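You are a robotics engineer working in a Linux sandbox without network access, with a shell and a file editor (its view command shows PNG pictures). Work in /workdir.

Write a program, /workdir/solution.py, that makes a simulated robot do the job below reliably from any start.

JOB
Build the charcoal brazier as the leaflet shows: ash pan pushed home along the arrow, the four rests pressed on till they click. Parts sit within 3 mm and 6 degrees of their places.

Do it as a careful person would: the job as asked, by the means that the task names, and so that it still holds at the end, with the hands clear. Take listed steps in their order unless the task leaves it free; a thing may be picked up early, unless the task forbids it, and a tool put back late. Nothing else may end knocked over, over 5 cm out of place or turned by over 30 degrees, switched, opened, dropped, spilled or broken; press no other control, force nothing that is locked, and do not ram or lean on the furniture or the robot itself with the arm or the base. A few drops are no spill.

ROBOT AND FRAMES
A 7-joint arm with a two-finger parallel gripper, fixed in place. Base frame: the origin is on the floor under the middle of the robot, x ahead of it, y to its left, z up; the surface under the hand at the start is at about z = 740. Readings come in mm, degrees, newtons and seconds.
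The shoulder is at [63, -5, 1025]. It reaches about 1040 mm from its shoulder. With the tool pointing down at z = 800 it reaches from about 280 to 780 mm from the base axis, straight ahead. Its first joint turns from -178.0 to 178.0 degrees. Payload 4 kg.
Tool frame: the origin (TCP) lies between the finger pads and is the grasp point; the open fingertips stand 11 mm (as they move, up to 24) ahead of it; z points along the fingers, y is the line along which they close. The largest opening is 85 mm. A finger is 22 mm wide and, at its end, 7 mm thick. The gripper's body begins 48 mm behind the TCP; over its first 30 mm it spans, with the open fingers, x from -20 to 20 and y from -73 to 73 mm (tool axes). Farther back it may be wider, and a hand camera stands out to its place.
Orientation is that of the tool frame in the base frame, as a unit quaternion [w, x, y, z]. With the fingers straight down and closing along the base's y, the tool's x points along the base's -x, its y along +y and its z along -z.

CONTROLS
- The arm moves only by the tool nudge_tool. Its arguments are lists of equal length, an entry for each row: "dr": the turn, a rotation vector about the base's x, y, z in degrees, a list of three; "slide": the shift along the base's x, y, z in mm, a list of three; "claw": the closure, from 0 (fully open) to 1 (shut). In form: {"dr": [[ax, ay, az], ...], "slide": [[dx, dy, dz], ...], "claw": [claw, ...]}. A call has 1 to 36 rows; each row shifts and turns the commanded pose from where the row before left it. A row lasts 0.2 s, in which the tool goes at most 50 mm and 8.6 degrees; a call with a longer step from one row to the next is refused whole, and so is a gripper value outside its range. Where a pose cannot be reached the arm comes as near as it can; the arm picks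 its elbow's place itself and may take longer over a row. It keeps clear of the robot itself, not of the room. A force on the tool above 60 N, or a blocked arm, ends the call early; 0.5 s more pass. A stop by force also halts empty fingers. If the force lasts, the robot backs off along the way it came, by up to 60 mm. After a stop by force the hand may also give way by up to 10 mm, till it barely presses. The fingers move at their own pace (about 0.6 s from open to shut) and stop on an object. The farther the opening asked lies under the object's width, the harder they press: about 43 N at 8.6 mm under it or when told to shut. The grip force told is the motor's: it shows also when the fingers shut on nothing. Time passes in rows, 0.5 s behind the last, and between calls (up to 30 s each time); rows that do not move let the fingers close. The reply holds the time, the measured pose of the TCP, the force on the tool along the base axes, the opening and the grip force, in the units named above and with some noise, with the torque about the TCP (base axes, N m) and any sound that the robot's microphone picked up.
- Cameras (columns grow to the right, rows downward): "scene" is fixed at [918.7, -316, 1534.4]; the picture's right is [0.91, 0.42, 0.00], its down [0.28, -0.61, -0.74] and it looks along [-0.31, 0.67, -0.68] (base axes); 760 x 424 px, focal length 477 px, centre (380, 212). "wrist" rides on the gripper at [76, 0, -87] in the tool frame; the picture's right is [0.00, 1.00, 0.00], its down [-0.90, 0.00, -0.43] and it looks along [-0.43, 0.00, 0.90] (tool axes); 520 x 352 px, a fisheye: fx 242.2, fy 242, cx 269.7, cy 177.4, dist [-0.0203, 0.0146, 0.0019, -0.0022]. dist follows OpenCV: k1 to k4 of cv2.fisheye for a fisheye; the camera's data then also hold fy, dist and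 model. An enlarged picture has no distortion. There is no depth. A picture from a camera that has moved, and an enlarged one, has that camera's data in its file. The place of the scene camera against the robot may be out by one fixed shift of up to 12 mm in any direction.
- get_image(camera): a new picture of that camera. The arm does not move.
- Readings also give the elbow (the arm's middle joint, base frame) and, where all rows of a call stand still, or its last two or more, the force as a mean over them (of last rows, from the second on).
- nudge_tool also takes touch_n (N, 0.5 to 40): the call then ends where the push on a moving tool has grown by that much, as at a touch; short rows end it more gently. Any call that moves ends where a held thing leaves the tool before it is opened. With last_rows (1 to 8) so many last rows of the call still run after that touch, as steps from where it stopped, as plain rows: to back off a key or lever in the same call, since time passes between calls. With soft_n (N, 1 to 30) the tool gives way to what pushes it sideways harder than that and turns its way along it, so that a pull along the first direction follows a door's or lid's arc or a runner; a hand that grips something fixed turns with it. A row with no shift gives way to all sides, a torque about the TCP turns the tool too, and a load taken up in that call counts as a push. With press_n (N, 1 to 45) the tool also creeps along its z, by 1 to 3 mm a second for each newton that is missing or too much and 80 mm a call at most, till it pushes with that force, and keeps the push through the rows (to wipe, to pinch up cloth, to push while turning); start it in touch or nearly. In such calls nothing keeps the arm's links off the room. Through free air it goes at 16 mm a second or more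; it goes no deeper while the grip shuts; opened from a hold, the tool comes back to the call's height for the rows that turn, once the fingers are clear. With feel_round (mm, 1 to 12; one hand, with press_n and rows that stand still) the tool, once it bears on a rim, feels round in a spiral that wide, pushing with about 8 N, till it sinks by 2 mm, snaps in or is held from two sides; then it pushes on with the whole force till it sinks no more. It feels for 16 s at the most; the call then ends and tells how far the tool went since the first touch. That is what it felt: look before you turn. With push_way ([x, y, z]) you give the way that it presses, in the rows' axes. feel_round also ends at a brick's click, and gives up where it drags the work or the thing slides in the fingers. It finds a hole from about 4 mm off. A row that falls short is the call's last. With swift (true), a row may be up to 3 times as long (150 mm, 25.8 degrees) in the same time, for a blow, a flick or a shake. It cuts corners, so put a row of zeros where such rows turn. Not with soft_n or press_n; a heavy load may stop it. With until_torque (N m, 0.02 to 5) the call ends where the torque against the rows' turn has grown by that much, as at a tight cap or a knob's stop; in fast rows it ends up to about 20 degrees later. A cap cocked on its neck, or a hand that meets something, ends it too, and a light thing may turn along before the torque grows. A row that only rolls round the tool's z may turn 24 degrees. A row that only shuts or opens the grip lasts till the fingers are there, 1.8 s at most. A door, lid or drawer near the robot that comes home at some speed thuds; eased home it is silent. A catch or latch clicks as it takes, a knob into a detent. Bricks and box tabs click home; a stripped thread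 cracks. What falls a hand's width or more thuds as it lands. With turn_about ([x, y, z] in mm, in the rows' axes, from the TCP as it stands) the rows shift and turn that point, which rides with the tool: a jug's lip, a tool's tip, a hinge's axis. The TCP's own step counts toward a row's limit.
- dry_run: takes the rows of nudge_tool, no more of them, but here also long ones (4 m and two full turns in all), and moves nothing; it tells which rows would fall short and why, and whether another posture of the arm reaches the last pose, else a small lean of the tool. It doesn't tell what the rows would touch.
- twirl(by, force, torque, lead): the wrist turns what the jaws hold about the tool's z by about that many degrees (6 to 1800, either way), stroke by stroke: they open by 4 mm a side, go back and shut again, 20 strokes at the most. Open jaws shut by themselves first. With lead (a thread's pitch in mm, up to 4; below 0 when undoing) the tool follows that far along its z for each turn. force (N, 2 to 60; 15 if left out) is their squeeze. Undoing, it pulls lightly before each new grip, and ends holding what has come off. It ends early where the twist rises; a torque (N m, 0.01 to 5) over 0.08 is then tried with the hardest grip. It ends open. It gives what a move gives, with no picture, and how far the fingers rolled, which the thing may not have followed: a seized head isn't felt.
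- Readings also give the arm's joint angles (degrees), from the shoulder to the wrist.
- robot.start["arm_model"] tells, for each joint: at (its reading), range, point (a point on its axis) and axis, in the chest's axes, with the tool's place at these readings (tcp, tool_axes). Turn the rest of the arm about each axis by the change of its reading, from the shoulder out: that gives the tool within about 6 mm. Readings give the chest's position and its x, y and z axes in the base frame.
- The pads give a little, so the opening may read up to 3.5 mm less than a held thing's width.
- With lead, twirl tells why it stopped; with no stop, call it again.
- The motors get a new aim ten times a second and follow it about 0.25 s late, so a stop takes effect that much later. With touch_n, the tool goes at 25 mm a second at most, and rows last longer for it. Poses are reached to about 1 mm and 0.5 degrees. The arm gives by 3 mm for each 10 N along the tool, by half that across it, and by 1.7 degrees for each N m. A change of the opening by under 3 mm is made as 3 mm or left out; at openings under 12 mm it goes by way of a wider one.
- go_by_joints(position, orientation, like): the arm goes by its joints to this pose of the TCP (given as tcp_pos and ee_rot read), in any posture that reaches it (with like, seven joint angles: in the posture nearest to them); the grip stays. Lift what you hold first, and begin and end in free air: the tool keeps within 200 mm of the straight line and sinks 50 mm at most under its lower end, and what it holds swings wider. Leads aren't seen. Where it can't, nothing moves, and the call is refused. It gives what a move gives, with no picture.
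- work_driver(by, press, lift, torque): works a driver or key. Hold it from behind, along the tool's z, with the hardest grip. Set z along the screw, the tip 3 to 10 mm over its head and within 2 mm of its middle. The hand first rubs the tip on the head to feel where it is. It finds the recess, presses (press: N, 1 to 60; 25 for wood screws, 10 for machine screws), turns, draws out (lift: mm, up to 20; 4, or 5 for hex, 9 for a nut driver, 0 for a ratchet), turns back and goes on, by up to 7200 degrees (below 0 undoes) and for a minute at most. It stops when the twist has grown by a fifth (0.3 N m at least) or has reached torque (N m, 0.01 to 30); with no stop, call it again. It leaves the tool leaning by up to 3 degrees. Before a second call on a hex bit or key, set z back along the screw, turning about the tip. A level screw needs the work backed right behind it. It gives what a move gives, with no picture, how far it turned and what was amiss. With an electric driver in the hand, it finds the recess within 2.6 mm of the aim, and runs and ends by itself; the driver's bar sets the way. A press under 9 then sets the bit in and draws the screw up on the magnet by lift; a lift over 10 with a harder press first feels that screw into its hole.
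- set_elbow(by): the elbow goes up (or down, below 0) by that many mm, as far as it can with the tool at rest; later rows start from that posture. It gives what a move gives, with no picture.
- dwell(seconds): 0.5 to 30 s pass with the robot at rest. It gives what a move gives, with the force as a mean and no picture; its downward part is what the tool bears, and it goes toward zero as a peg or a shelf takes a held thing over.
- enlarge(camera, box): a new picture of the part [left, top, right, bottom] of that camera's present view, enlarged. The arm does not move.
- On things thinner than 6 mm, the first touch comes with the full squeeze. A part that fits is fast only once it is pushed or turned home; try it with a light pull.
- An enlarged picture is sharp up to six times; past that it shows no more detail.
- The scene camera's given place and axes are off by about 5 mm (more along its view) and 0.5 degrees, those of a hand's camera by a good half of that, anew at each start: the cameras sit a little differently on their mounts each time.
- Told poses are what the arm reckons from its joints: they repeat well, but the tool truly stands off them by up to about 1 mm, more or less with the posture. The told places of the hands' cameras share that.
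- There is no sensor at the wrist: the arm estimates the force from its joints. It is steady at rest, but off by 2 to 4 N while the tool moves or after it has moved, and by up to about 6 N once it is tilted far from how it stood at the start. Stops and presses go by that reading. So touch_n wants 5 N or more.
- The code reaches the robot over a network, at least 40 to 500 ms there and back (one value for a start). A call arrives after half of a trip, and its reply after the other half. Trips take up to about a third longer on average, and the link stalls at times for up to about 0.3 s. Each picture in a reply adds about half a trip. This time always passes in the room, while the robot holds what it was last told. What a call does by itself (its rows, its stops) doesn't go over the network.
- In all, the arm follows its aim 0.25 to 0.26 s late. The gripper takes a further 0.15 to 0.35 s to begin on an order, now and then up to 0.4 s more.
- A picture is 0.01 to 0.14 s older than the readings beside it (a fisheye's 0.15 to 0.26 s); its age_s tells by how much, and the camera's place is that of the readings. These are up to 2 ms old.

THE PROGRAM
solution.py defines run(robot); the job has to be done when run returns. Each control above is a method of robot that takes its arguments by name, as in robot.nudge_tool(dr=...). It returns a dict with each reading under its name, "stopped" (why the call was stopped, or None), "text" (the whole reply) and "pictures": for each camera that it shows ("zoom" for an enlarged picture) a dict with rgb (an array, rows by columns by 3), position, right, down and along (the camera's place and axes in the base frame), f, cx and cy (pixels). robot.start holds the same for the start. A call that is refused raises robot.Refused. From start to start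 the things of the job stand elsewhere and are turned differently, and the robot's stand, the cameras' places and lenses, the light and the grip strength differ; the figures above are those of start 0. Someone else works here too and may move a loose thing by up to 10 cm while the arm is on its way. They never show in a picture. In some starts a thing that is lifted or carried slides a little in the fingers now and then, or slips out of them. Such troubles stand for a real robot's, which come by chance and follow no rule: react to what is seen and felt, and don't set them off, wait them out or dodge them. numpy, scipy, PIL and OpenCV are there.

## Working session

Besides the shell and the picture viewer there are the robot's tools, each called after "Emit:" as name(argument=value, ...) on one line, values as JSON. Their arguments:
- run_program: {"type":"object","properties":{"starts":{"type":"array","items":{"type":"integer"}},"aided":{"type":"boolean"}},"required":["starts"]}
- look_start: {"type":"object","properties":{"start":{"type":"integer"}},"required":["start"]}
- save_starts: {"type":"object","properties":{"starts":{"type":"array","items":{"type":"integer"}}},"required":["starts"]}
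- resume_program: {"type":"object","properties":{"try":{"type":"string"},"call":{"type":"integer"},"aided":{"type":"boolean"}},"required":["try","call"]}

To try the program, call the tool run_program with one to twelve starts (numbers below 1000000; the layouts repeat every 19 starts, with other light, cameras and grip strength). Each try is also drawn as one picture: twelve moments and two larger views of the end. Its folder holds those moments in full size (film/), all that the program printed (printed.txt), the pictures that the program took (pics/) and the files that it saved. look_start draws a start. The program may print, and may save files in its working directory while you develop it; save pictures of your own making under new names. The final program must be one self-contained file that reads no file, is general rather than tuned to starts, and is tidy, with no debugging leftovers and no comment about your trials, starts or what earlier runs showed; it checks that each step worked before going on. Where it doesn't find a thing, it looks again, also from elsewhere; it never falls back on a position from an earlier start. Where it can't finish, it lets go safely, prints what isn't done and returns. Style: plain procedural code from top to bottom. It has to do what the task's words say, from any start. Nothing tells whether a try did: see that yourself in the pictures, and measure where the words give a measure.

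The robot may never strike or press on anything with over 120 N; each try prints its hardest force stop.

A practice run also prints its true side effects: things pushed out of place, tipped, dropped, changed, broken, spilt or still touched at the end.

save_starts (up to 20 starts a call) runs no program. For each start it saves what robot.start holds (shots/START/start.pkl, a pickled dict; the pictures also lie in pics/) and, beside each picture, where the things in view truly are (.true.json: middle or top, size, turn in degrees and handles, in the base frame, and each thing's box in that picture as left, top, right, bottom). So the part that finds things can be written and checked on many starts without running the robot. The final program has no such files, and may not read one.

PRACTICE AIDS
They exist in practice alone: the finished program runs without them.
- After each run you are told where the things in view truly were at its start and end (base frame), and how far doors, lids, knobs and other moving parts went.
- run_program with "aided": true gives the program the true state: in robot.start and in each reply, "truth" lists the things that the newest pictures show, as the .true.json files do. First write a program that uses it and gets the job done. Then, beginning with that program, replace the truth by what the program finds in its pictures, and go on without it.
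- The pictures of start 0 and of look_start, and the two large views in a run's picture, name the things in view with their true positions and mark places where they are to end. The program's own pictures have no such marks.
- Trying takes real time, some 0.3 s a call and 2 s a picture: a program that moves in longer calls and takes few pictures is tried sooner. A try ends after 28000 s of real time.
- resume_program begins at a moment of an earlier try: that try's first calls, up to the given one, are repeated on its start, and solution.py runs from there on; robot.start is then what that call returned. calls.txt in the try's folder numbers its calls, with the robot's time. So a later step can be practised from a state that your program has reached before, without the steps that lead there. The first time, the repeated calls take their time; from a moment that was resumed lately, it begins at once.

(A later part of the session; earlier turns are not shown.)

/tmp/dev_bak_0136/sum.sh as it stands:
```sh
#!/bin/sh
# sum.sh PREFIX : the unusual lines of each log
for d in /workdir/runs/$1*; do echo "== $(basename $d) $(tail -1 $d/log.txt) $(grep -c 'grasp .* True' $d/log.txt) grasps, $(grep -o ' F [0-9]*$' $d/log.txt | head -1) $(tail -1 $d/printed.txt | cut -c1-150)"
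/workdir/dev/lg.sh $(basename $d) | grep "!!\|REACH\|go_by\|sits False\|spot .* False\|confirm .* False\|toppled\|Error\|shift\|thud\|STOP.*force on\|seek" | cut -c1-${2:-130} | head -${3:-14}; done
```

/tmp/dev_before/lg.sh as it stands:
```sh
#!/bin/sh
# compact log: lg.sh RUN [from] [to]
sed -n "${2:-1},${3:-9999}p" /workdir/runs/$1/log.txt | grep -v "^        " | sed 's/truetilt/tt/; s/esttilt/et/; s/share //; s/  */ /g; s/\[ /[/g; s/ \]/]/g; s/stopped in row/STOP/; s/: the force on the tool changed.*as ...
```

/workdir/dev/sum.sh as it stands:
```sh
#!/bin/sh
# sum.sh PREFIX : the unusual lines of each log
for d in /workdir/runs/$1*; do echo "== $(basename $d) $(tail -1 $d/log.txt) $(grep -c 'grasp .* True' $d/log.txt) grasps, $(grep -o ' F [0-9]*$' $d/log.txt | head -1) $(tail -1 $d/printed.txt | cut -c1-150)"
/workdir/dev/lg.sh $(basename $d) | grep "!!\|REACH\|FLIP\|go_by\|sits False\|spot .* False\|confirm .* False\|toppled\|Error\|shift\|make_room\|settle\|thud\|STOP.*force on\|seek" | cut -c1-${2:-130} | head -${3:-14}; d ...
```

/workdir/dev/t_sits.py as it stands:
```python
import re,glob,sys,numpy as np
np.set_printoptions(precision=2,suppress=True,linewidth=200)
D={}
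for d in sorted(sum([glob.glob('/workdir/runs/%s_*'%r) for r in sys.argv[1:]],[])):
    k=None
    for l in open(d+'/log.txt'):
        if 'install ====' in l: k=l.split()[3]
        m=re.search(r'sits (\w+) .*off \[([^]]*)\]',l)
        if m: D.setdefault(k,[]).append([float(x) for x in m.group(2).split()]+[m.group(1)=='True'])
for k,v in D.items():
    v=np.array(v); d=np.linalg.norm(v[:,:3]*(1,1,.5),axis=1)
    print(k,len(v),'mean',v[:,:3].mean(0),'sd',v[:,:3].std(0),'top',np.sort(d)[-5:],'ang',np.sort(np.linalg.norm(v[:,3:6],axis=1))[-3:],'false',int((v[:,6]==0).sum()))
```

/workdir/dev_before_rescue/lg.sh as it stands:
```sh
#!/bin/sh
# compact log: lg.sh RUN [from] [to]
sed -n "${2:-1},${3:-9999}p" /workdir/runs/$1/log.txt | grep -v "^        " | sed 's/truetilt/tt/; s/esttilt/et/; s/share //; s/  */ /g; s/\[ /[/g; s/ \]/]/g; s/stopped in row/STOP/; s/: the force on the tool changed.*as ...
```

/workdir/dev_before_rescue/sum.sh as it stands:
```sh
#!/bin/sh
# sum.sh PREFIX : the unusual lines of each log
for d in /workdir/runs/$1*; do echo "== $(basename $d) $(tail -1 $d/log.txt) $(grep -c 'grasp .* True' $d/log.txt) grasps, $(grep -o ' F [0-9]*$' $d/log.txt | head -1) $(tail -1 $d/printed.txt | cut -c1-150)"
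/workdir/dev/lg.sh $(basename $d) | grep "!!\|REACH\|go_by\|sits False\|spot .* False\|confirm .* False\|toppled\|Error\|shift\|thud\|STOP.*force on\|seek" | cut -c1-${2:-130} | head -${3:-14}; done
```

Emit:
run_program(starts=[132,133,134,135,136,137,138,139])

```text
start 132: the program ran to its end; ended at 784 s after 420 calls; force stops 0; side effects: none; picture: runs/064_start132/film.png
truly, at the start (base frame, mm): brazier frame middle [542.0, -44.0, 803.0], turned -90.0 degrees; brazier front middle [313.0, 230.0, 793.0], turned -90.0 degrees; brazier wall middle [353.0, 230.0, 793.0], turned -90.0 degrees; brazier wall middle [397.0, 230.0, 793.0], turned -90.0 degrees; brazier wall middle [437.0, 230.0, 793.0], turned -90.0 degrees; ash pan middle [353.0, -15.0, 757.0], turned 9.0 degrees; fire bowl middle [683.0, 253.0, 775.0], turned -96.0 degrees; fire grate middle [351.0, -362.0, 756.0], turned -166.0 degrees; round griddle middle [544.0, -372.0, 760.0], turned -99.0 degrees; griddle rest middle [505.0, 514.0, 755.0], turned 103.0 degrees; griddle rest middle [552.0, 291.0, 755.0], turned 70.0 degrees; griddle rest middle [430.0, 382.0, 755.0], turned -88.0 degrees; griddle rest middle [377.0, -523.0, 755.0], turned 164.0 degrees
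truly, at the end (base frame, mm): brazier frame middle [542.0, -44.0, 803.0], turned -90.0 degrees; brazier front middle [467.0, -44.0, 803.0], turned -90.0 degrees; brazier wall middle [542.0, 31.0, 803.0], turned -180.0 degrees; ash pan middle [515.0, -45.0, 775.0], turned -90.0 degrees; fire bowl middle [541.0, -44.0, 836.0], turned -90.0 degrees; fire grate middle [541.0, -44.0, 820.0], turned -90.0 degrees; round griddle middle [541.0, -43.0, 894.0], turned -90.0 degrees; griddle rest middle [467.0, -119.0, 868.0], turned 104.0 degrees; griddle rest middle [616.0, 32.0, 868.0], turned 68.0 degrees; griddle rest middle [466.0, 31.0, 868.0], turned -88.0 degrees; griddle rest middle [617.0, -118.0, 868.0], turned 165.0 degrees; charcoal brazier leaflet middle [858.0, -230.0, 873.0], turned -92.0 degrees
Trying again: the rest has left the fingers
The brazier is built.

start 133: the program ran to its end; ended at 654 s after 419 calls; force stops 0; side effects: none; picture: runs/064_start133/film.png
truly, at the start (base frame, mm): brazier frame middle [604.0, 405.0, 803.0], turned -129.0 degrees; brazier front middle [235.0, 419.0, 793.0], turned -45.0 degrees; brazier wall middle [264.0, 448.0, 793.0], turned -45.0 degrees; brazier wall middle [295.0, 479.0, 793.0], turned -45.0 degrees; brazier wall middle [323.0, 507.0, 793.0], turned -45.0 degrees; ash pan middle [436.0, 265.0, 757.0], turned -163.0 degrees; fire bowl middle [486.0, 707.0, 775.0], turned 108.0 degrees; fire grate middle [675.0, 39.0, 756.0], turned 53.0 degrees; round griddle middle [760.0, 220.0, 760.0], turned -64.0 degrees; griddle rest middle [278.0, 682.0, 755.0], turned 168.0 degrees; griddle rest middle [228.0, 644.0, 755.0], turned -14.0 degrees; griddle rest middle [434.0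, 497.0, 755.0], turned -117.0 degrees; griddle rest middle [558.0, 94.0, 755.0], turned 9.0 degrees
truly, at the end (base frame, mm): brazier frame middle [618.0, 373.0, 803.0], turned -104.0 degrees; brazier wall middle [690.0, 355.0, 803.0], turned -104.0 degrees; brazier wall middle [599.0, 300.0, 803.0], turned 166.0 degrees; fire bowl middle [617.0, 373.0, 836.0], turned 76.0 degrees; round griddle middle [617.0, 373.0, 894.0], turned -104.0 degrees; griddle rest middle [563.0, 464.0, 868.0], turned 153.0 degrees; griddle rest middle [527.0, 318.0, 868.0], turned -27.0 degrees; griddle rest middle [709.0, 427.0, 868.0], turned -126.0 degrees; griddle rest middle [672.0, 282.0, 868.0], turned -2.0 degrees
The brazier is built.

start 134: the program ran to its end; ended at 690 s after 455 calls; force stops 0; side effects: none; picture: runs/064_start134/film.png
truly, at the start (base frame, mm): brazier frame middle [500.0, 496.0, 803.0], turned 46.0 degrees; brazier front middle [165.0, 419.0, 793.0], turned -45.0 degrees; brazier wall middle [193.0, 448.0, 793.0], turned -45.0 degrees; brazier wall middle [224.0, 479.0, 793.0], turned -45.0 degrees; brazier wall middle [252.0, 507.0, 793.0], turned -45.0 degrees; ash pan middle [574.0, 278.0, 757.0], turned -27.0 degrees; fire bowl middle [443.0, 768.0, 775.0], turned -105.0 degrees; fire grate middle [363.0, 348.0, 756.0], turned 12.0 degrees; round griddle middle [782.0, 129.0, 760.0], turned -65.0 degrees; griddle rest middle [44.0, 633.0, 755.0], turned -123.0 degrees; griddle rest middle [201.0, 736.0, 755.0], turned 22.0 degrees; griddle rest middle [336.0, 570.0, 755.0], turned -48.0 degrees; griddle rest middle [558.0, 78.0, 755.0], turned -67.0 degrees
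truly, at the end (base frame, mm): brazier frame middle [468.0, 499.0, 803.0], turned 19.0 degrees; brazier front middle [493.0, 429.0, 803.0], turned -161.0 degrees; ash pan middle [478.0, 474.0, 775.0], turned 20.0 degrees; fire bowl middle [468.0, 499.0, 836.0], turned -161.0 degrees; round griddle middle [467.0, 498.0, 894.0], turned 20.0 degrees; griddle rest middle [514.0, 594.0, 868.0], turned -137.0 degrees; griddle rest middle [564.0, 453.0, 868.0], turned 10.0 degrees; griddle rest middle [422.0, 403.0, 868.0], turned -55.0 degrees; griddle rest middle [373.0, 545.0, 868.0], turned -80.0 degrees; charcoal brazier leaflet middle [850.0, 492.0, 873.0], turned -41.0 degrees
The brazier is built.

start 135: the program ran to its end; ended at 577 s after 388 calls; force stops 0; side effects: none; picture: runs/064_start135/film.png
truly, at the start (base frame, mm): brazier frame middle [573.0, 303.0, 803.0], turned 22.0 degrees; brazier front middle [200.0, 313.0, 793.0], turned -45.0 degrees; brazier wall middle [228.0, 342.0, 793.0], turned -45.0 degrees; brazier wall middle [259.0, 373.0, 793.0], turned -45.0 degrees; brazier wall middle [287.0, 401.0, 793.0], turned -45.0 degrees; ash pan middle [436.0, 161.0, 757.0], turned 53.0 degrees; fire bowl middle [446.0, 548.0, 775.0], turned 119.0 degrees; fire grate middle [680.0, -112.0, 756.0], turned 18.0 degrees; round griddle middle [750.0, 106.0, 760.0], turned 51.0 degrees; griddle rest middle [295.0, 465.0, 755.0], turned 132.0 degrees; griddle rest middle [157.0, 429.0, 755.0], turned 122.0 degrees; griddle rest middle [242.0, 569.0, 755.0], turned -110.0 degrees; griddle rest middle [495.0, 52.0, 755.0], turned -125.0 degrees
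truly, at the end (base frame, mm): brazier frame middle [573.0, 303.0, 803.0], turned 22.0 degrees; brazier wall middle [545.0, 372.0, 803.0], turned -158.0 degrees; brazier wall middle [504.0, 275.0, 803.0], turned -68.0 degrees; fire bowl middle [572.0, 303.0, 836.0], turned 22.0 degrees; round griddle middle [572.0, 303.0, 894.0], turned 23.0 degrees; griddle rest middle [614.0, 400.0, 868.0], turned 124.0 degrees; griddle rest middle [670.0, 261.0, 868.0], turned 83.0 degrees; griddle rest middle [475.0, 345.0, 868.0], turned -114.0 degrees; griddle rest middle [531.0, 205.0, 868.0], turned -134.0 degrees; charcoal brazier leaflet middle [882.0, 342.0, 873.0], turned -44.0 degrees
The brazier is built.

start 136: the program ran to its end; ended at 719 s after 438 calls; force stops 0; side effects: none; picture: runs/064_start136/film.png
truly, at the start (base frame, mm): brazier frame middle [542.0, 452.0, 803.0], turned -62.0 degrees; brazier front middle [200.0, 455.0, 793.0], turned -45.0 degrees; brazier wall middle [228.0, 483.0, 793.0], turned -45.0 degrees; brazier wall middle [259.0, 514.0, 793.0], turned -45.0 degrees; brazier wall middle [287.0, 542.0, 793.0], turned -45.0 degrees; ash pan middle [372.0, 308.0, 757.0], turned -104.0 degrees; fire bowl middle [470.0, 704.0, 775.0], turned 47.0 degrees; fire grate middle [575.0, 121.0, 756.0], turned 54.0 degrees; round griddle middle [744.0, 255.0, 760.0], turned -151.0 degrees; griddle rest middle [357.0, 564.0, 755.0], turned 38.0 degrees; griddle rest middle [86.0, 639.0, 755.0], turned 154.0 degrees; griddle rest middle [309.0, 424.0, 755.0], turned 78.0 degrees; griddle rest middle [788.0, 75.0, 755.0], turned -135.0 degrees
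truly, at the end (base frame, mm): brazier frame middle [490.0, 438.0, 803.0], turned -20.0 degrees; brazier wall middle [420.0, 464.0, 803.0], turned -110.0 degrees; ash pan middle [483.0, 413.0, 775.0], turned -20.0 degrees; fire bowl middle [492.0, 439.0, 836.0], turned -20.0 degrees; round griddle middle [491.0, 440.0, 894.0], turned 161.0 degrees; griddle rest middle [586.0, 483.0, 868.0], turned 50.0 degrees; griddle rest middle [445.0, 534.0, 868.0], turned 165.0 degrees; griddle rest middle [536.0, 342.0, 868.0], turned 58.0 degrees; griddle rest middle [395.0, 392.0, 868.0], turned -124.0 degrees; charcoal brazier leaflet middle [851.0, 506.0, 873.0], turned -46.0 degrees
The brazier is built.

start 137: the program ran to its end; ended at 725 s after 410 calls; force stops 0; side effects: none; picture: runs/064_start137/film.png
truly, at the start (base frame, mm): brazier frame middle [540.0, 381.0, 803.0], turned 49.0 degrees; brazier front middle [200.0, 384.0, 793.0], turned -45.0 degrees; brazier wall middle [228.0, 412.0, 793.0], turned -45.0 degrees; brazier wall middle [259.0, 443.0, 793.0], turned -45.0 degrees; brazier wall middle [287.0, 472.0, 793.0], turned -45.0 degrees; ash pan middle [427.0, 224.0, 757.0], turned 137.0 degrees; fire bowl middle [469.0, 655.0, 775.0], turned -115.0 degrees; fire grate middle [547.0, 86.0, 756.0], turned -1.0 degrees; round griddle middle [776.0, 133.0, 760.0], turned -137.0 degrees; griddle rest middle [362.0, 302.0, 755.0], turned -127.0 degrees; griddle rest middle [131.0, 476.0, 755.0], turned -144.0 degrees; griddle rest middle [71.0, 662.0, 755.0], turned 82.0 degrees; griddle rest middle [716.0, -37.0, 755.0], turned 88.0 degrees
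truly, at the end (base frame, mm): brazier frame middle [590.0, 351.0, 803.0], turned 9.0 degrees; brazier front middle [601.0, 277.0, 803.0], turned -172.0 degrees; ash pan middle [593.0, 325.0, 775.0], turned 9.0 degrees; fire bowl middle [590.0, 351.0, 836.0], turned -171.0 degrees; round griddle middle [589.0, 351.0, 894.0], turned -172.0 degrees; griddle rest middle [653.0, 437.0, 868.0], turned -120.0 degrees; griddle rest middle [675.0, 288.0, 868.0], turned 175.0 degrees; griddle rest middle [505.0, 414.0, 868.0], turned 89.0 degrees; griddle rest middle [527.0, 266.0, 868.0], turned 95.0 degrees; charcoal brazier leaflet middle [965.0, 395.0, 873.0], turned -45.0 degrees
The brazier is built.

start 138: the program ran to its end; ended at 736 s after 406 calls; force stops 0; side effects: none; picture: runs/064_start138/film.png
truly, at the start (base frame, mm): brazier frame middle [665.0, 15.0, 803.0], turned -101.0 degrees; brazier front middle [413.0, 280.0, 793.0], turned -90.0 degrees; brazier wall middle [453.0, 280.0, 793.0], turned -90.0 degrees; brazier wall middle [497.0, 280.0, 793.0], turned -90.0 degrees; brazier wall middle [537.0, 280.0, 793.0], turned -90.0 degrees; ash pan middle [459.0, -98.0, 757.0], turned -15.0 degrees; fire bowl middle [839.0, 336.0, 775.0], turned -178.0 degrees; fire grate middle [469.0, -302.0, 756.0], turned -87.0 degrees; round griddle middle [650.0, -367.0, 760.0], turned -169.0 degrees; griddle rest middle [427.0, 446.0, 755.0], turned 102.0 degrees; griddle rest middle [495.0, 474.0, 755.0], turned 152.0 degrees; griddle rest middle [633.0, 197.0, 755.0], turned -49.0 degrees; griddle rest middle [408.0, -434.0, 755.0], turned 88.0 degrees
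truly, at the end (base frame, mm): brazier frame middle [665.0, 14.0, 803.0], turned -101.0 degrees; brazier front middle [592.0, 27.0, 803.0], turned -101.0 degrees; brazier wall middle [679.0, 88.0, 803.0], turned 169.0 degrees; ash pan middle [639.0, 19.0, 775.0], turned -101.0 degrees; fire bowl middle [664.0, 15.0, 836.0], turned 79.0 degrees; round griddle middle [666.0, 15.0, 894.0], turned -100.0 degrees; griddle rest middle [605.0, 102.0, 868.0], turned 91.0 degrees; griddle rest middle [752.0, 74.0, 868.0], turned 141.0 degrees; griddle rest middle [725.0, -73.0, 868.0], turned -63.0 degrees; griddle rest middle [578.0, -45.0, 867.0], turned 77.0 degrees; charcoal brazier leaflet middle [932.0, -164.0, 873.0], turned -94.0 degrees
The brazier is built.

start 139: the program ran to its end; ended at 786 s after 439 calls; force stops 0; side effects: none; picture: runs/064_start139/film.png
truly, at the start (base frame, mm): brazier frame middle [582.0, 363.0, 803.0], turned -49.0 degrees; brazier front middle [200.0, 384.0, 793.0], turned -45.0 degrees; brazier wall middle [228.0, 412.0, 793.0], turned -45.0 degrees; brazier wall middle [259.0, 443.0, 793.0], turned -45.0 degrees; brazier wall middle [287.0, 472.0, 793.0], turned -45.0 degrees; ash pan middle [456.0, 216.0, 757.0], turned 32.0 degrees; fire bowl middle [451.0, 628.0, 775.0], turned 135.0 degrees; fire grate middle [655.0, -41.0, 756.0], turned 178.0 degrees; round griddle middle [755.0, 154.0, 760.0], turned -22.0 degrees; griddle rest middle [438.0, 405.0, 755.0], turned -111.0 degrees; griddle rest middle [307.0, 772.0, 755.0], turned -74.0 degrees; griddle rest middle [145.0, 579.0, 755.0], turned 147.0 degrees; griddle rest middle [565.0, 95.0, 755.0], turned -79.0 degrees
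truly, at the end (base frame, mm): brazier frame middle [577.0, 335.0, 803.0], turned -22.0 degrees; brazier wall middle [507.0, 362.0, 803.0], turned -112.0 degrees; ash pan middle [567.0, 310.0, 775.0], turned -21.0 degrees; fire bowl middle [576.0, 336.0, 836.0], turned 158.0 degrees; round griddle middle [577.0, 334.0, 894.0], turned -22.0 degrees; griddle rest middle [674.0, 376.0, 868.0], turned -104.0 degrees; griddle rest middle [619.0, 237.0, 868.0], turned -96.0 degrees; griddle rest middle [479.0, 293.0, 868.0], turned 155.0 degrees; griddle rest middle [535.0, 432.0, 868.0], turned -70.0 degrees; charcoal brazier leaflet middle [824.0, 439.0, 873.0], turned -47.0 degrees
The brazier is built.
```

```bash
cd /workdir && export OMP_NUM_THREADS=1 && dev/sum.sh 064 150 20 2>&1 | grep -v -e "confirm rest False" -e " seek #" -e "make_room" -e "go_by_joints" -e " shift #" | head -60; python dev/t_sits.py 064
```

```text
== 064_start132   783 END 13 grasps,  F 34 The brazier is built.
 620 !! move #330 the rest has left the fingers
 656 settle rest loose pic71 [0.0, 0.0, 0.89] at [502.7 523.1 753.8] -
== 064_start133   654 END 13 grasps,  F 0 The brazier is built.
== 064_start134   690 END 15 grasps,  F 44 The brazier is built.
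 471 spot rest False pic60 [0.0] -
== 064_start135   577 END 12 grasps,  F 19 The brazier is built.
== 064_start136   718 END 14 grasps,  F 42 The brazier is built.
== 064_start137   724 END 13 grasps,  F 32 The brazier is built.
== 064_start138   735 END 13 grasps,  F 20 The brazier is built.
== 064_start139   785 END 14 grasps,  F 36 The brazier is built.
wall 24 mean [-0.03  0.01  1.59] sd [0.39 0.81 0.46] top [1.61 1.65 1.8  1.81 2.33] ang [0.71 0.77 0.91] false 0
front 8 mean [-0.19  0.11  1.11] sd [0.32 0.55 0.2 ] top [0.73 0.82 1.1  1.19 1.21] ang [0.52 0.86 1.02] false 0
pan 8 mean [ 0.37  0.04 -1.14] sd [0.85 0.17 0.44] top [0.76 1.22 1.39 1.39 1.84] ang [1.51 1.54 1.7 ] false 0
bowl 8 mean [ 0.02  0.34 -0.44] sd [0.7  0.69 0.3 ] top [0.78 1.32 1.33 1.39 1.57] ang [0.32 0.4  0.51] false 0
grate 8 mean [0.09 0.24 0.46] sd [0.3  0.28 0.7 ] top [0.64 0.68 0.77 0.79 0.88] ang [0.41 0.42 0.54] false 0
griddle 24 mean [0.23 0.6  0.26] sd [0.63 0.68 0.47] top [1.73 1.75 1.83 2.09 2.35] ang [0.99 1.03 1.27] false 0
```

Emit:
run_program(starts=[140,141,142,143,144,145,146,147])

```text
start 140: the program ran to its end; ended at 938 s after 509 calls; force stops 0; side effects: none; picture: runs/065_start140/film.png
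truly, at the start (base frame, mm): brazier frame middle [507.0, 187.0, 803.0], turned 131.0 degrees; brazier front middle [271.0, 243.0, 793.0], turned -45.0 degrees; brazier wall middle [299.0, 271.0, 793.0], turned -45.0 degrees; brazier wall middle [330.0, 302.0, 793.0], turned -45.0 degrees; brazier wall middle [358.0, 330.0, 793.0], turned -45.0 degrees; ash pan middle [660.0, 42.0, 757.0], turned -46.0 degrees; fire bowl middle [547.0, 457.0, 775.0], turned -44.0 degrees; fire grate middle [773.0, -245.0, 756.0], turned 50.0 degrees; round griddle middle [869.0, -96.0, 760.0], turned -52.0 degrees; griddle rest middle [395.0, 479.0, 755.0], turned -150.0 degrees; griddle rest middle [361.0, 398.0, 755.0], turned 54.0 degrees; griddle rest middle [306.0, 472.0, 755.0], turned -26.0 degrees; griddle rest middle [689.0, -62.0, 755.0], turned 59.0 degrees
truly, at the end (base frame, mm): brazier frame middle [477.0, 153.0, 803.0], turned 134.0 degrees; brazier wall middle [528.0, 98.0, 803.0], turned -136.0 degrees; brazier wall middle [423.0, 101.0, 803.0], turned -46.0 degrees; ash pan middle [496.0, 171.0, 775.0], turned 134.0 degrees; fire bowl middle [477.0, 153.0, 836.0], turned -46.0 degrees; fire grate middle [477.0, 154.0, 820.0], turned 134.0 degrees; round griddle middle [477.0, 153.0, 894.0], turned -46.0 degrees; griddle rest middle [583.0, 150.0, 868.0], turned -136.0 degrees; griddle rest middle [474.0, 47.0, 868.0], turned 64.0 degrees; griddle rest middle [479.0, 259.0, 868.0], turned -13.0 degrees; griddle rest middle [371.0, 155.0, 868.0], turned 74.0 degrees
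Trying again: the wall has left the fingers
Trying again: the wall has left the fingers
Trying again: the bowl has left the fingers
The brazier is built.

start 141: the program ran to its end; ended at 685 s after 408 calls; force stops 0; side effects: none; picture: runs/065_start141/film.png
truly, at the start (base frame, mm): brazier frame middle [514.0, 303.0, 803.0], turned -40.0 degrees; brazier front middle [200.0, 313.0, 793.0], turned -45.0 degrees; brazier wall middle [228.0, 342.0, 793.0], turned -45.0 degrees; brazier wall middle [259.0, 373.0, 793.0], turned -45.0 degrees; brazier wall middle [287.0, 401.0, 793.0], turned -45.0 degrees; ash pan middle [545.0, 66.0, 757.0], turned -42.0 degrees; fire bowl middle [378.0, 576.0, 775.0], turned 38.0 degrees; fire grate middle [606.0, -47.0, 756.0], turned -61.0 degrees; round griddle middle [801.0, 14.0, 760.0], turned 145.0 degrees; griddle rest middle [450.0, 463.0, 755.0], turned -36.0 degrees; griddle rest middle [418.0, 176.0, 755.0], turned -67.0 degrees; griddle rest middle [113.0, 537.0, 755.0], turned 126.0 degrees; griddle rest middle [647.0, -150.0, 755.0], turned 141.0 degrees
truly, at the end (base frame, mm): brazier frame middle [514.0, 303.0, 803.0], turned -40.0 degrees; brazier wall middle [457.0, 352.0, 803.0], turned -130.0 degrees; ash pan middle [497.0, 283.0, 775.0], turned -40.0 degrees; fire bowl middle [515.0, 303.0, 836.0], turned -40.0 degrees; round griddle middle [514.0, 303.0, 894.0], turned 140.0 degrees; griddle rest middle [523.0, 198.0, 868.0], turned -45.0 degrees; griddle rest middle [620.0, 312.0, 868.0], turned -81.0 degrees; griddle rest middle [505.0, 409.0, 868.0], turned 117.0 degrees; griddle rest middle [409.0, 294.0, 868.0], turned 130.0 degrees; charcoal brazier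 leaflet middle [866.0, 331.0, 873.0], turned -52.0 degrees
The brazier is built.

start 142: the program ran to its end; ended at 639 s after 425 calls; force stops 0; side effects: none; picture: runs/065_start142/film.png
truly, at the start (base frame, mm): brazier frame middle [610.0, -64.0, 803.0], turned -79.0 degrees; brazier front middle [363.0, 180.0, 793.0], turned -90.0 degrees; brazier wall middle [403.0, 180.0, 793.0], turned -90.0 degrees; brazier wall middle [447.0, 180.0, 793.0], turned -90.0 degrees; brazier wall middle [487.0, 180.0, 793.0], turned -90.0 degrees; ash pan middle [408.0, -121.0, 757.0], turned 92.0 degrees; fire bowl middle [716.0, 150.0, 775.0], turned 3.0 degrees; fire grate middle [472.0, -247.0, 756.0], turned -89.0 degrees; round griddle middle [579.0, -414.0, 760.0], turned 173.0 degrees; griddle rest middle [604.0, 335.0, 755.0], turned -41.0 degrees; griddle rest middle [570.0, 143.0, 755.0], turned 32.0 degrees; griddle rest middle [504.0, 349.0, 755.0], turned -125.0 degrees; griddle rest middle [412.0, -514.0, 755.0], turned 155.0 degrees
truly, at the end (base frame, mm): brazier frame middle [610.0, -64.0, 803.0], turned -79.0 degrees; brazier front middle [536.0, -78.0, 803.0], turned 101.0 degrees; brazier wall middle [594.0, 9.0, 803.0], turned -169.0 degrees; ash pan middle [584.0, -70.0, 775.0], turned -79.0 degrees; fire bowl middle [609.0, -64.0, 836.0], turned -79.0 degrees; fire grate middle [608.0, -63.0, 820.0], turned -80.0 degrees; round griddle middle [610.0, -65.0, 894.0], turned -78.0 degrees; griddle rest middle [521.0, -5.0, 868.0], turned -28.0 degrees; griddle rest middle [698.0, -122.0, 868.0], turned 41.0 degrees; griddle rest middle [551.0, -152.0, 868.0], turned -112.0 degrees; griddle rest middle [668.0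, 25.0, 868.0], turned 170.0 degrees; charcoal brazier leaflet middle [869.0, -291.0, 873.0], turned -89.0 degrees
The brazier is built.

start 143: the program ran to its end; ended at 994 s after 499 calls; force stops 0; side effects: none; picture: runs/065_start143/film.png
truly, at the start (base frame, mm): brazier frame middle [404.0, 259.0, 803.0], turned -144.0 degrees; brazier front middle [200.0, 384.0, 793.0], turned -45.0 degrees; brazier wall middle [228.0, 412.0, 793.0], turned -45.0 degrees; brazier wall middle [259.0, 443.0, 793.0], turned -45.0 degrees; brazier wall middle [287.0, 472.0, 793.0], turned -45.0 degrees; ash pan middle [631.0, 339.0, 757.0], turned -97.0 degrees; fire bowl middle [477.0, 549.0, 775.0], turned -156.0 degrees; fire grate middle [553.0, 42.0, 756.0], turned -43.0 degrees; round griddle middle [788.0, 105.0, 760.0], turned 4.0 degrees; griddle rest middle [192.0, 575.0, 755.0], turned 50.0 degrees; griddle rest middle [322.0, 704.0, 755.0], turned -150.0 degrees; griddle rest middle [87.0, 497.0, 755.0], turned -174.0 degrees; griddle rest middle [601.0, 166.0, 755.0], turned -167.0 degrees
truly, at the end (base frame, mm): brazier frame middle [490.0, 214.0, 803.0], turned -146.0 degrees; brazier front middle [448.0, 276.0, 803.0], turned -146.0 degrees; brazier wall middle [427.0, 172.0, 803.0], turned -57.0 degrees; ash pan middle [475.0, 236.0, 775.0], turned -146.0 degrees; fire bowl middle [491.0, 214.0, 836.0], turned -146.0 degrees; round griddle middle [491.0, 214.0, 894.0], turned 33.0 degrees; griddle rest middle [469.0, 110.0, 868.0], turned 49.0 degrees; griddle rest middle [386.0, 235.0, 868.0], turned -145.0 degrees; griddle rest middle [594.0, 193.0, 868.0], turned 179.0 degrees; griddle rest middle [511.0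, 318.0, 868.0], turned -163.0 degrees
Trying again: the rest has left the fingers
The brazier is built.

start 144: the program ran to its end; ended at 734 s after 428 calls; force stops 0; side effects: none; picture: runs/065_start144/film.png
truly, at the start (base frame, mm): brazier frame middle [600.0, 202.0, 803.0], turned 133.0 degrees; brazier front middle [342.0, 243.0, 793.0], turned -45.0 degrees; brazier wall middle [370.0, 271.0, 793.0], turned -45.0 degrees; brazier wall middle [401.0, 302.0, 793.0], turned -45.0 degrees; brazier wall middle [429.0, 330.0, 793.0], turned -45.0 degrees; ash pan middle [655.0, -10.0, 757.0], turned -41.0 degrees; fire bowl middle [555.0, 480.0, 775.0], turned -139.0 degrees; fire grate middle [815.0, 155.0, 756.0], turned -54.0 degrees; round griddle middle [939.0, -65.0, 760.0], turned 92.0 degrees; griddle rest middle [299.0, 380.0, 755.0], turned 149.0 degrees; griddle rest middle [234.0, 326.0, 755.0], turned 144.0 degrees; griddle rest middle [445.0, 168.0, 755.0], turned 73.0 degrees; griddle rest middle [758.0, -187.0, 755.0], turned 39.0 degrees
truly, at the end (base frame, mm): brazier frame middle [601.0, 127.0, 803.0], turned 178.0 degrees; brazier wall middle [597.0, 53.0, 803.0], turned -2.0 degrees; brazier wall middle [675.0, 124.0, 803.0], turned -92.0 degrees; fire bowl middle [601.0, 126.0, 836.0], turned 178.0 degrees; round griddle middle [602.0, 128.0, 894.0], turned 177.0 degrees; griddle rest middle [523.0, 55.0, 868.0], turned 145.0 degrees; griddle rest middle [672.0, 49.0, 868.0], turned 140.0 degrees; griddle rest middle [679.0, 199.0, 868.0], turned 70.0 degrees; griddle rest middle [529.0, 205.0, 868.0], turned 36.0 degrees
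The brazier is built.

start 145: the program ran to its end; ended at 803 s after 493 calls; force stops 0; side effects: none; picture: runs/065_start145/film.png
truly, at the start (base frame, mm): brazier frame middle [432.0, 574.0, 803.0], turned 108.0 degrees; brazier front middle [94.0, 490.0, 793.0], turned -45.0 degrees; brazier wall middle [122.0, 518.0, 793.0], turned -45.0 degrees; brazier wall middle [153.0, 549.0, 793.0], turned -45.0 degrees; brazier wall middle [182.0, 578.0, 793.0], turned -45.0 degrees; ash pan middle [354.0, 270.0, 757.0], turned 138.0 degrees; fire bowl middle [360.0, 862.0, 775.0], turned 52.0 degrees; fire grate middle [538.0, 373.0, 756.0], turned -163.0 degrees; round griddle middle [737.0, 169.0, 760.0], turned -54.0 degrees; griddle rest middle [155.0, 675.0, 755.0], turned -79.0 degrees; griddle rest middle [246.0, 385.0, 755.0], turned -151.0 degrees; griddle rest middle [66.0, 702.0, 755.0], turned 31.0 degrees; griddle rest middle [546.0, 235.0, 755.0], turned -51.0 degrees
truly, at the end (base frame, mm): brazier frame middle [372.0, 464.0, 803.0], turned 47.0 degrees; brazier wall middle [317.0, 514.0, 803.0], turned -132.0 degrees; brazier wall middle [322.0, 408.0, 803.0], turned -43.0 degrees; fire bowl middle [373.0, 464.0, 836.0], turned 48.0 degrees; round griddle middle [373.0, 464.0, 894.0], turned 48.0 degrees; griddle rest middle [377.0, 358.0, 868.0], turned -78.0 degrees; griddle rest middle [478.0, 468.0, 868.0], turned 164.0 degrees; griddle rest middle [266.0, 459.0, 868.0], turned 18.0 degrees; griddle rest middle [367.0, 570.0, 868.0], turned -63.0 degrees
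Trying again: the rest has left the fingers
The brazier is built.

start 146: the program ran to its end; ended at 634 s after 404 calls; force stops 0; side effects: none; picture: runs/065_start146/film.png
truly, at the start (base frame, mm): brazier frame middle [530.0, 91.0, 803.0], turned -70.0 degrees; brazier front middle [263.0, 280.0, 793.0], turned -90.0 degrees; brazier wall middle [303.0, 280.0, 793.0], turned -90.0 degrees; brazier wall middle [347.0, 280.0, 793.0], turned -90.0 degrees; brazier wall middle [387.0, 280.0, 793.0], turned -90.0 degrees; ash pan middle [304.0, 63.0, 757.0], turned -41.0 degrees; fire bowl middle [623.0, 385.0, 775.0], turned -40.0 degrees; fire grate middle [310.0, -108.0, 756.0], turned 113.0 degrees; round griddle middle [490.0, -334.0, 760.0], turned 18.0 degrees; griddle rest middle [260.0, 430.0, 755.0], turned -31.0 degrees; griddle rest middle [414.0, 496.0, 755.0], turned 19.0 degrees; griddle rest middle [465.0, 528.0, 755.0], turned 65.0 degrees; griddle rest middle [471.0, -111.0, 755.0], turned 174.0 degrees; charcoal brazier leaflet middle [789.0, -148.0, 873.0], turned -86.0 degrees
truly, at the end (base frame, mm): brazier frame middle [530.0, 91.0, 803.0], turned -70.0 degrees; brazier front middle [461.0, 65.0, 803.0], turned -70.0 degrees; brazier wall middle [557.0, 21.0, 803.0], turned -160.0 degrees; ash pan middle [506.0, 81.0, 775.0], turned -70.0 degrees; fire bowl middle [530.0, 91.0, 836.0], turned -70.0 degrees; fire grate middle [530.0, 91.0, 820.0], turned 110.0 degrees; round griddle middle [530.0, 90.0, 894.0], turned 111.0 degrees; griddle rest middle [486.0, -5.0, 868.0], turned -42.0 degrees; griddle rest middle [434.0, 135.0, 868.0], turned 6.0 degrees; griddle rest middle [574.0, 188.0, 868.0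], turned 54.0 degrees; griddle rest middle [627.0, 47.0, 868.0], turned 162.0 degrees; charcoal brazier leaflet middle [789.0, -148.0, 873.0], turned -86.0 degrees
The brazier is built.

start 147: the program ran to its end; ended at 775 s after 446 calls; force stops 0; side effects: none; picture: runs/065_start147/film.png
truly, at the start (base frame, mm): brazier frame middle [341.0, 335.0, 803.0], turned -133.0 degrees; brazier front middle [165.0, 419.0, 793.0], turned -45.0 degrees; brazier wall middle [193.0, 448.0, 793.0], turned -45.0 degrees; brazier wall middle [224.0, 479.0, 793.0], turned -45.0 degrees; brazier wall middle [252.0, 507.0, 793.0], turned -45.0 degrees; ash pan middle [453.0, 165.0, 757.0], turned 51.0 degrees; fire bowl middle [568.0, 605.0, 775.0], turned 113.0 degrees; fire grate middle [576.0, 331.0, 756.0], turned -157.0 degrees; round griddle middle [699.0, 124.0, 760.0], turned 44.0 degrees; griddle rest middle [153.0, 597.0, 755.0], turned -54.0 degrees; griddle rest middle [376.0, 661.0, 755.0], turned -57.0 degrees; griddle rest middle [135.0, 777.0, 755.0], turned 47.0 degrees; griddle rest middle [574.0, -17.0, 755.0], turned -94.0 degrees
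truly, at the end (base frame, mm): brazier frame middle [457.0, 368.0, 803.0], turned -163.0 degrees; brazier wall middle [478.0, 297.0, 803.0], turned -163.0 degrees; ash pan middle [451.0, 394.0, 775.0], turned -163.0 degrees; fire bowl middle [458.0, 368.0, 836.0], turned -163.0 degrees; round griddle middle [458.0, 368.0, 894.0], turned -163.0 degrees; griddle rest middle [408.0, 274.0, 868.0], turned -66.0 degrees; griddle rest middle [507.0, 462.0, 868.0], turned -69.0 degrees; griddle rest middle [364.0, 418.0, 868.0], turned 32.0 degrees; griddle rest middle [551.0, 318.0, 868.0], turned -107.0 degrees; charcoal brazier leaflet middle [876.0, 359.0, 873.0], turned -40.0 degrees
Trying again: the grate has left the fingers
The brazier is built.
```

```bash
cd /workdir && export OMP_NUM_THREADS=1 && dev/sum.sh 065 150 20 2>&1 | grep -v -e "confirm rest False" -e " seek #" -e "make_room" -e "go_by_joints" -e " shift #" | head -60; python dev/t_sits.py 065; grep -h "sits" runs/065_start142/log.txt | tail -6
```

```text
== 065_start140   938 END 16 grasps,  F 36 The brazier is built.
 123 #56 rows 8 tcp [422.6 102.5 969.6] F [1.1 -1.2 -0.1] gap 0.0 touch None STOP 8: the held thing left the tool; the commande thud
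 125 !! move #56 the wall has left the fingers
 167 settle wall astray pic18 0.84 at [425.4 132.6 804.6] -
 248 #116 rows 6 tcp [299.7 272.9 969.6] F [0. -1. 0.] gap 0.0 touch None STOP 6: the held thing left the tool; the commande thud
 251 !! move #116 the wall has left the fingers
 291 settle wall astray pic32 0.9 at [301.6 266.8 792.7] -
 542 #278 rows 7 tcp [481.6 514.7 971.1] F [0.2 -1.8 -2.] gap 0.0 touch None STOP 7: the held thing left the tool; the commande thud
 545 !! move #278 the bowl has left the fingers
 586 settle bowl loose pic65 0.92 at [546.4 465.2 775.] -
== 065_start141   684 END 13 grasps,  F 17 The brazier is built.
== 065_start142   639 END 13 grasps,  F 26 The brazier is built.
 566 sits False pic73 [0.64] off [0.9 2.8 0.1 -0.3 0.1 -0.3] | -
== 065_start143   993 END 17 grasps,  F 33 The brazier is built.
 597 #297 rows 15 tcp [434.7 391.2 916.8] F [-0.6 -3. 2.4] gap 0.0 touch None STOP 9: the held thing left the tool; the commande thud
 599 !! move #297 the rest has left the fingers
 614 spot toppled rest True pic61 [0.45, 0.47, 0.0] -
 634 settle toppled rest loose pic64 [0.32, 0.0, 0.72] at [378.8 370.4 753.] -
 649 confirm toppled rest True pic65 [0.77] -
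 649 find_fallen toppled rest loose -
 675 spot toppled rest True pic66 [0.21, 0.19, 0.72] -
 683 grasp toppled rest True gap 24.8 lean 0 j1-az -4 j2.. [45 -6 97 7 38 -86] F 33
 706 spot toppled rest True pic68 [0.22, 0.19, 0.8] -
 713 grasp toppled rest True gap 26.0 lean 36 j1-az -7 j2.. [71 -20 51 7 96 -40] F 33
== 065_start144   734 END 14 grasps,  F 32 The brazier is built.
== 065_start145   803 END 16 grasps,  F 40 The brazier is built.
 623 #376 rows 7 tcp [152. 672.7 928.] F [-0.9 0.4 -0.6] gap 0.0 touch None STOP 7: the held thing left the tool; the commande thud
 625 !! move #376 the rest has left the fingers
 653 settle rest loose pic78 [0.0, 0.0, 0.86] at [154.5 677.8 753.8] -
== 065_start146   634 END 13 grasps,  F 17 The brazier is built.
== 065_start147   774 END 14 grasps,  F 33 The brazier is built.
 128 !! move #42 the grate has left the fingers
 167 settle grate loose pic17 0.94 at [643.6 311.6 756.] -
wall 24 mean [-0.17  0.38  1.42] sd [0.39 0.46 0.65] top [1.27 1.27 1.46 1.64 1.68] ang [0.52 0.62 1.03] false 0
front 8 mean [-0.28  0.11  1.  ] sd [0.36 0.65 0.56] top [0.77 0.87 1.22 1.27 1.49] ang [0.24 0.6  1.06] false 0
pan 9 mean [-0.02  0.23 -0.84] sd [0.87 0.2  0.69] top [0.91 1.01 1.15 1.48 1.82] ang [1.63 1.75 1.81] false 0
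bowl 8 mean [ 0.08 -0.36 -0.32] sd [0.74 0.58 0.25] top [0.9  0.94 1.16 1.21 1.45] ang [0.24 0.3  0.5 ] false 0
grate 8 mean [ 0.36 -0.12  0.23] sd [0.47 0.32 0.69] top [0.56 0.73 0.84 1.08 1.36] ang [0.41 0.41 0.86] false 0
griddle 26 mean [0.12 0.18 0.14] sd [0.86 1.04 0.5 ] top [1.81 1.97 2.01 2.73 2.94] ang [0.93 1.01 1.58] false 1
  566   sits False pic73 share [0.64] off [ 0.9  2.8  0.1 -0.3  0.1 -0.3] | -
  569   sits True pic74 share [0.97] off [ 1.2  0.5  1.1 -0.2  0.2 -0.7] | -
  585   sits True pic75 share [0.58] off [ 0.3  0.1  0.  -0.4 -0.   0.4] | -
  588   sits True pic76 share [0.38] off [ 0.4 -2.7  0.1  0.1  0.1  0. ] | -
  592   sits True pic77 share [0.95] off [ 1.3  0.6  1.5 -0.2  0.2 -0.8] | -
  639   sits True pic85 share [0.85] off [ 1.8  0.2 -0.2  0.1  0.3  0.2] | -
```

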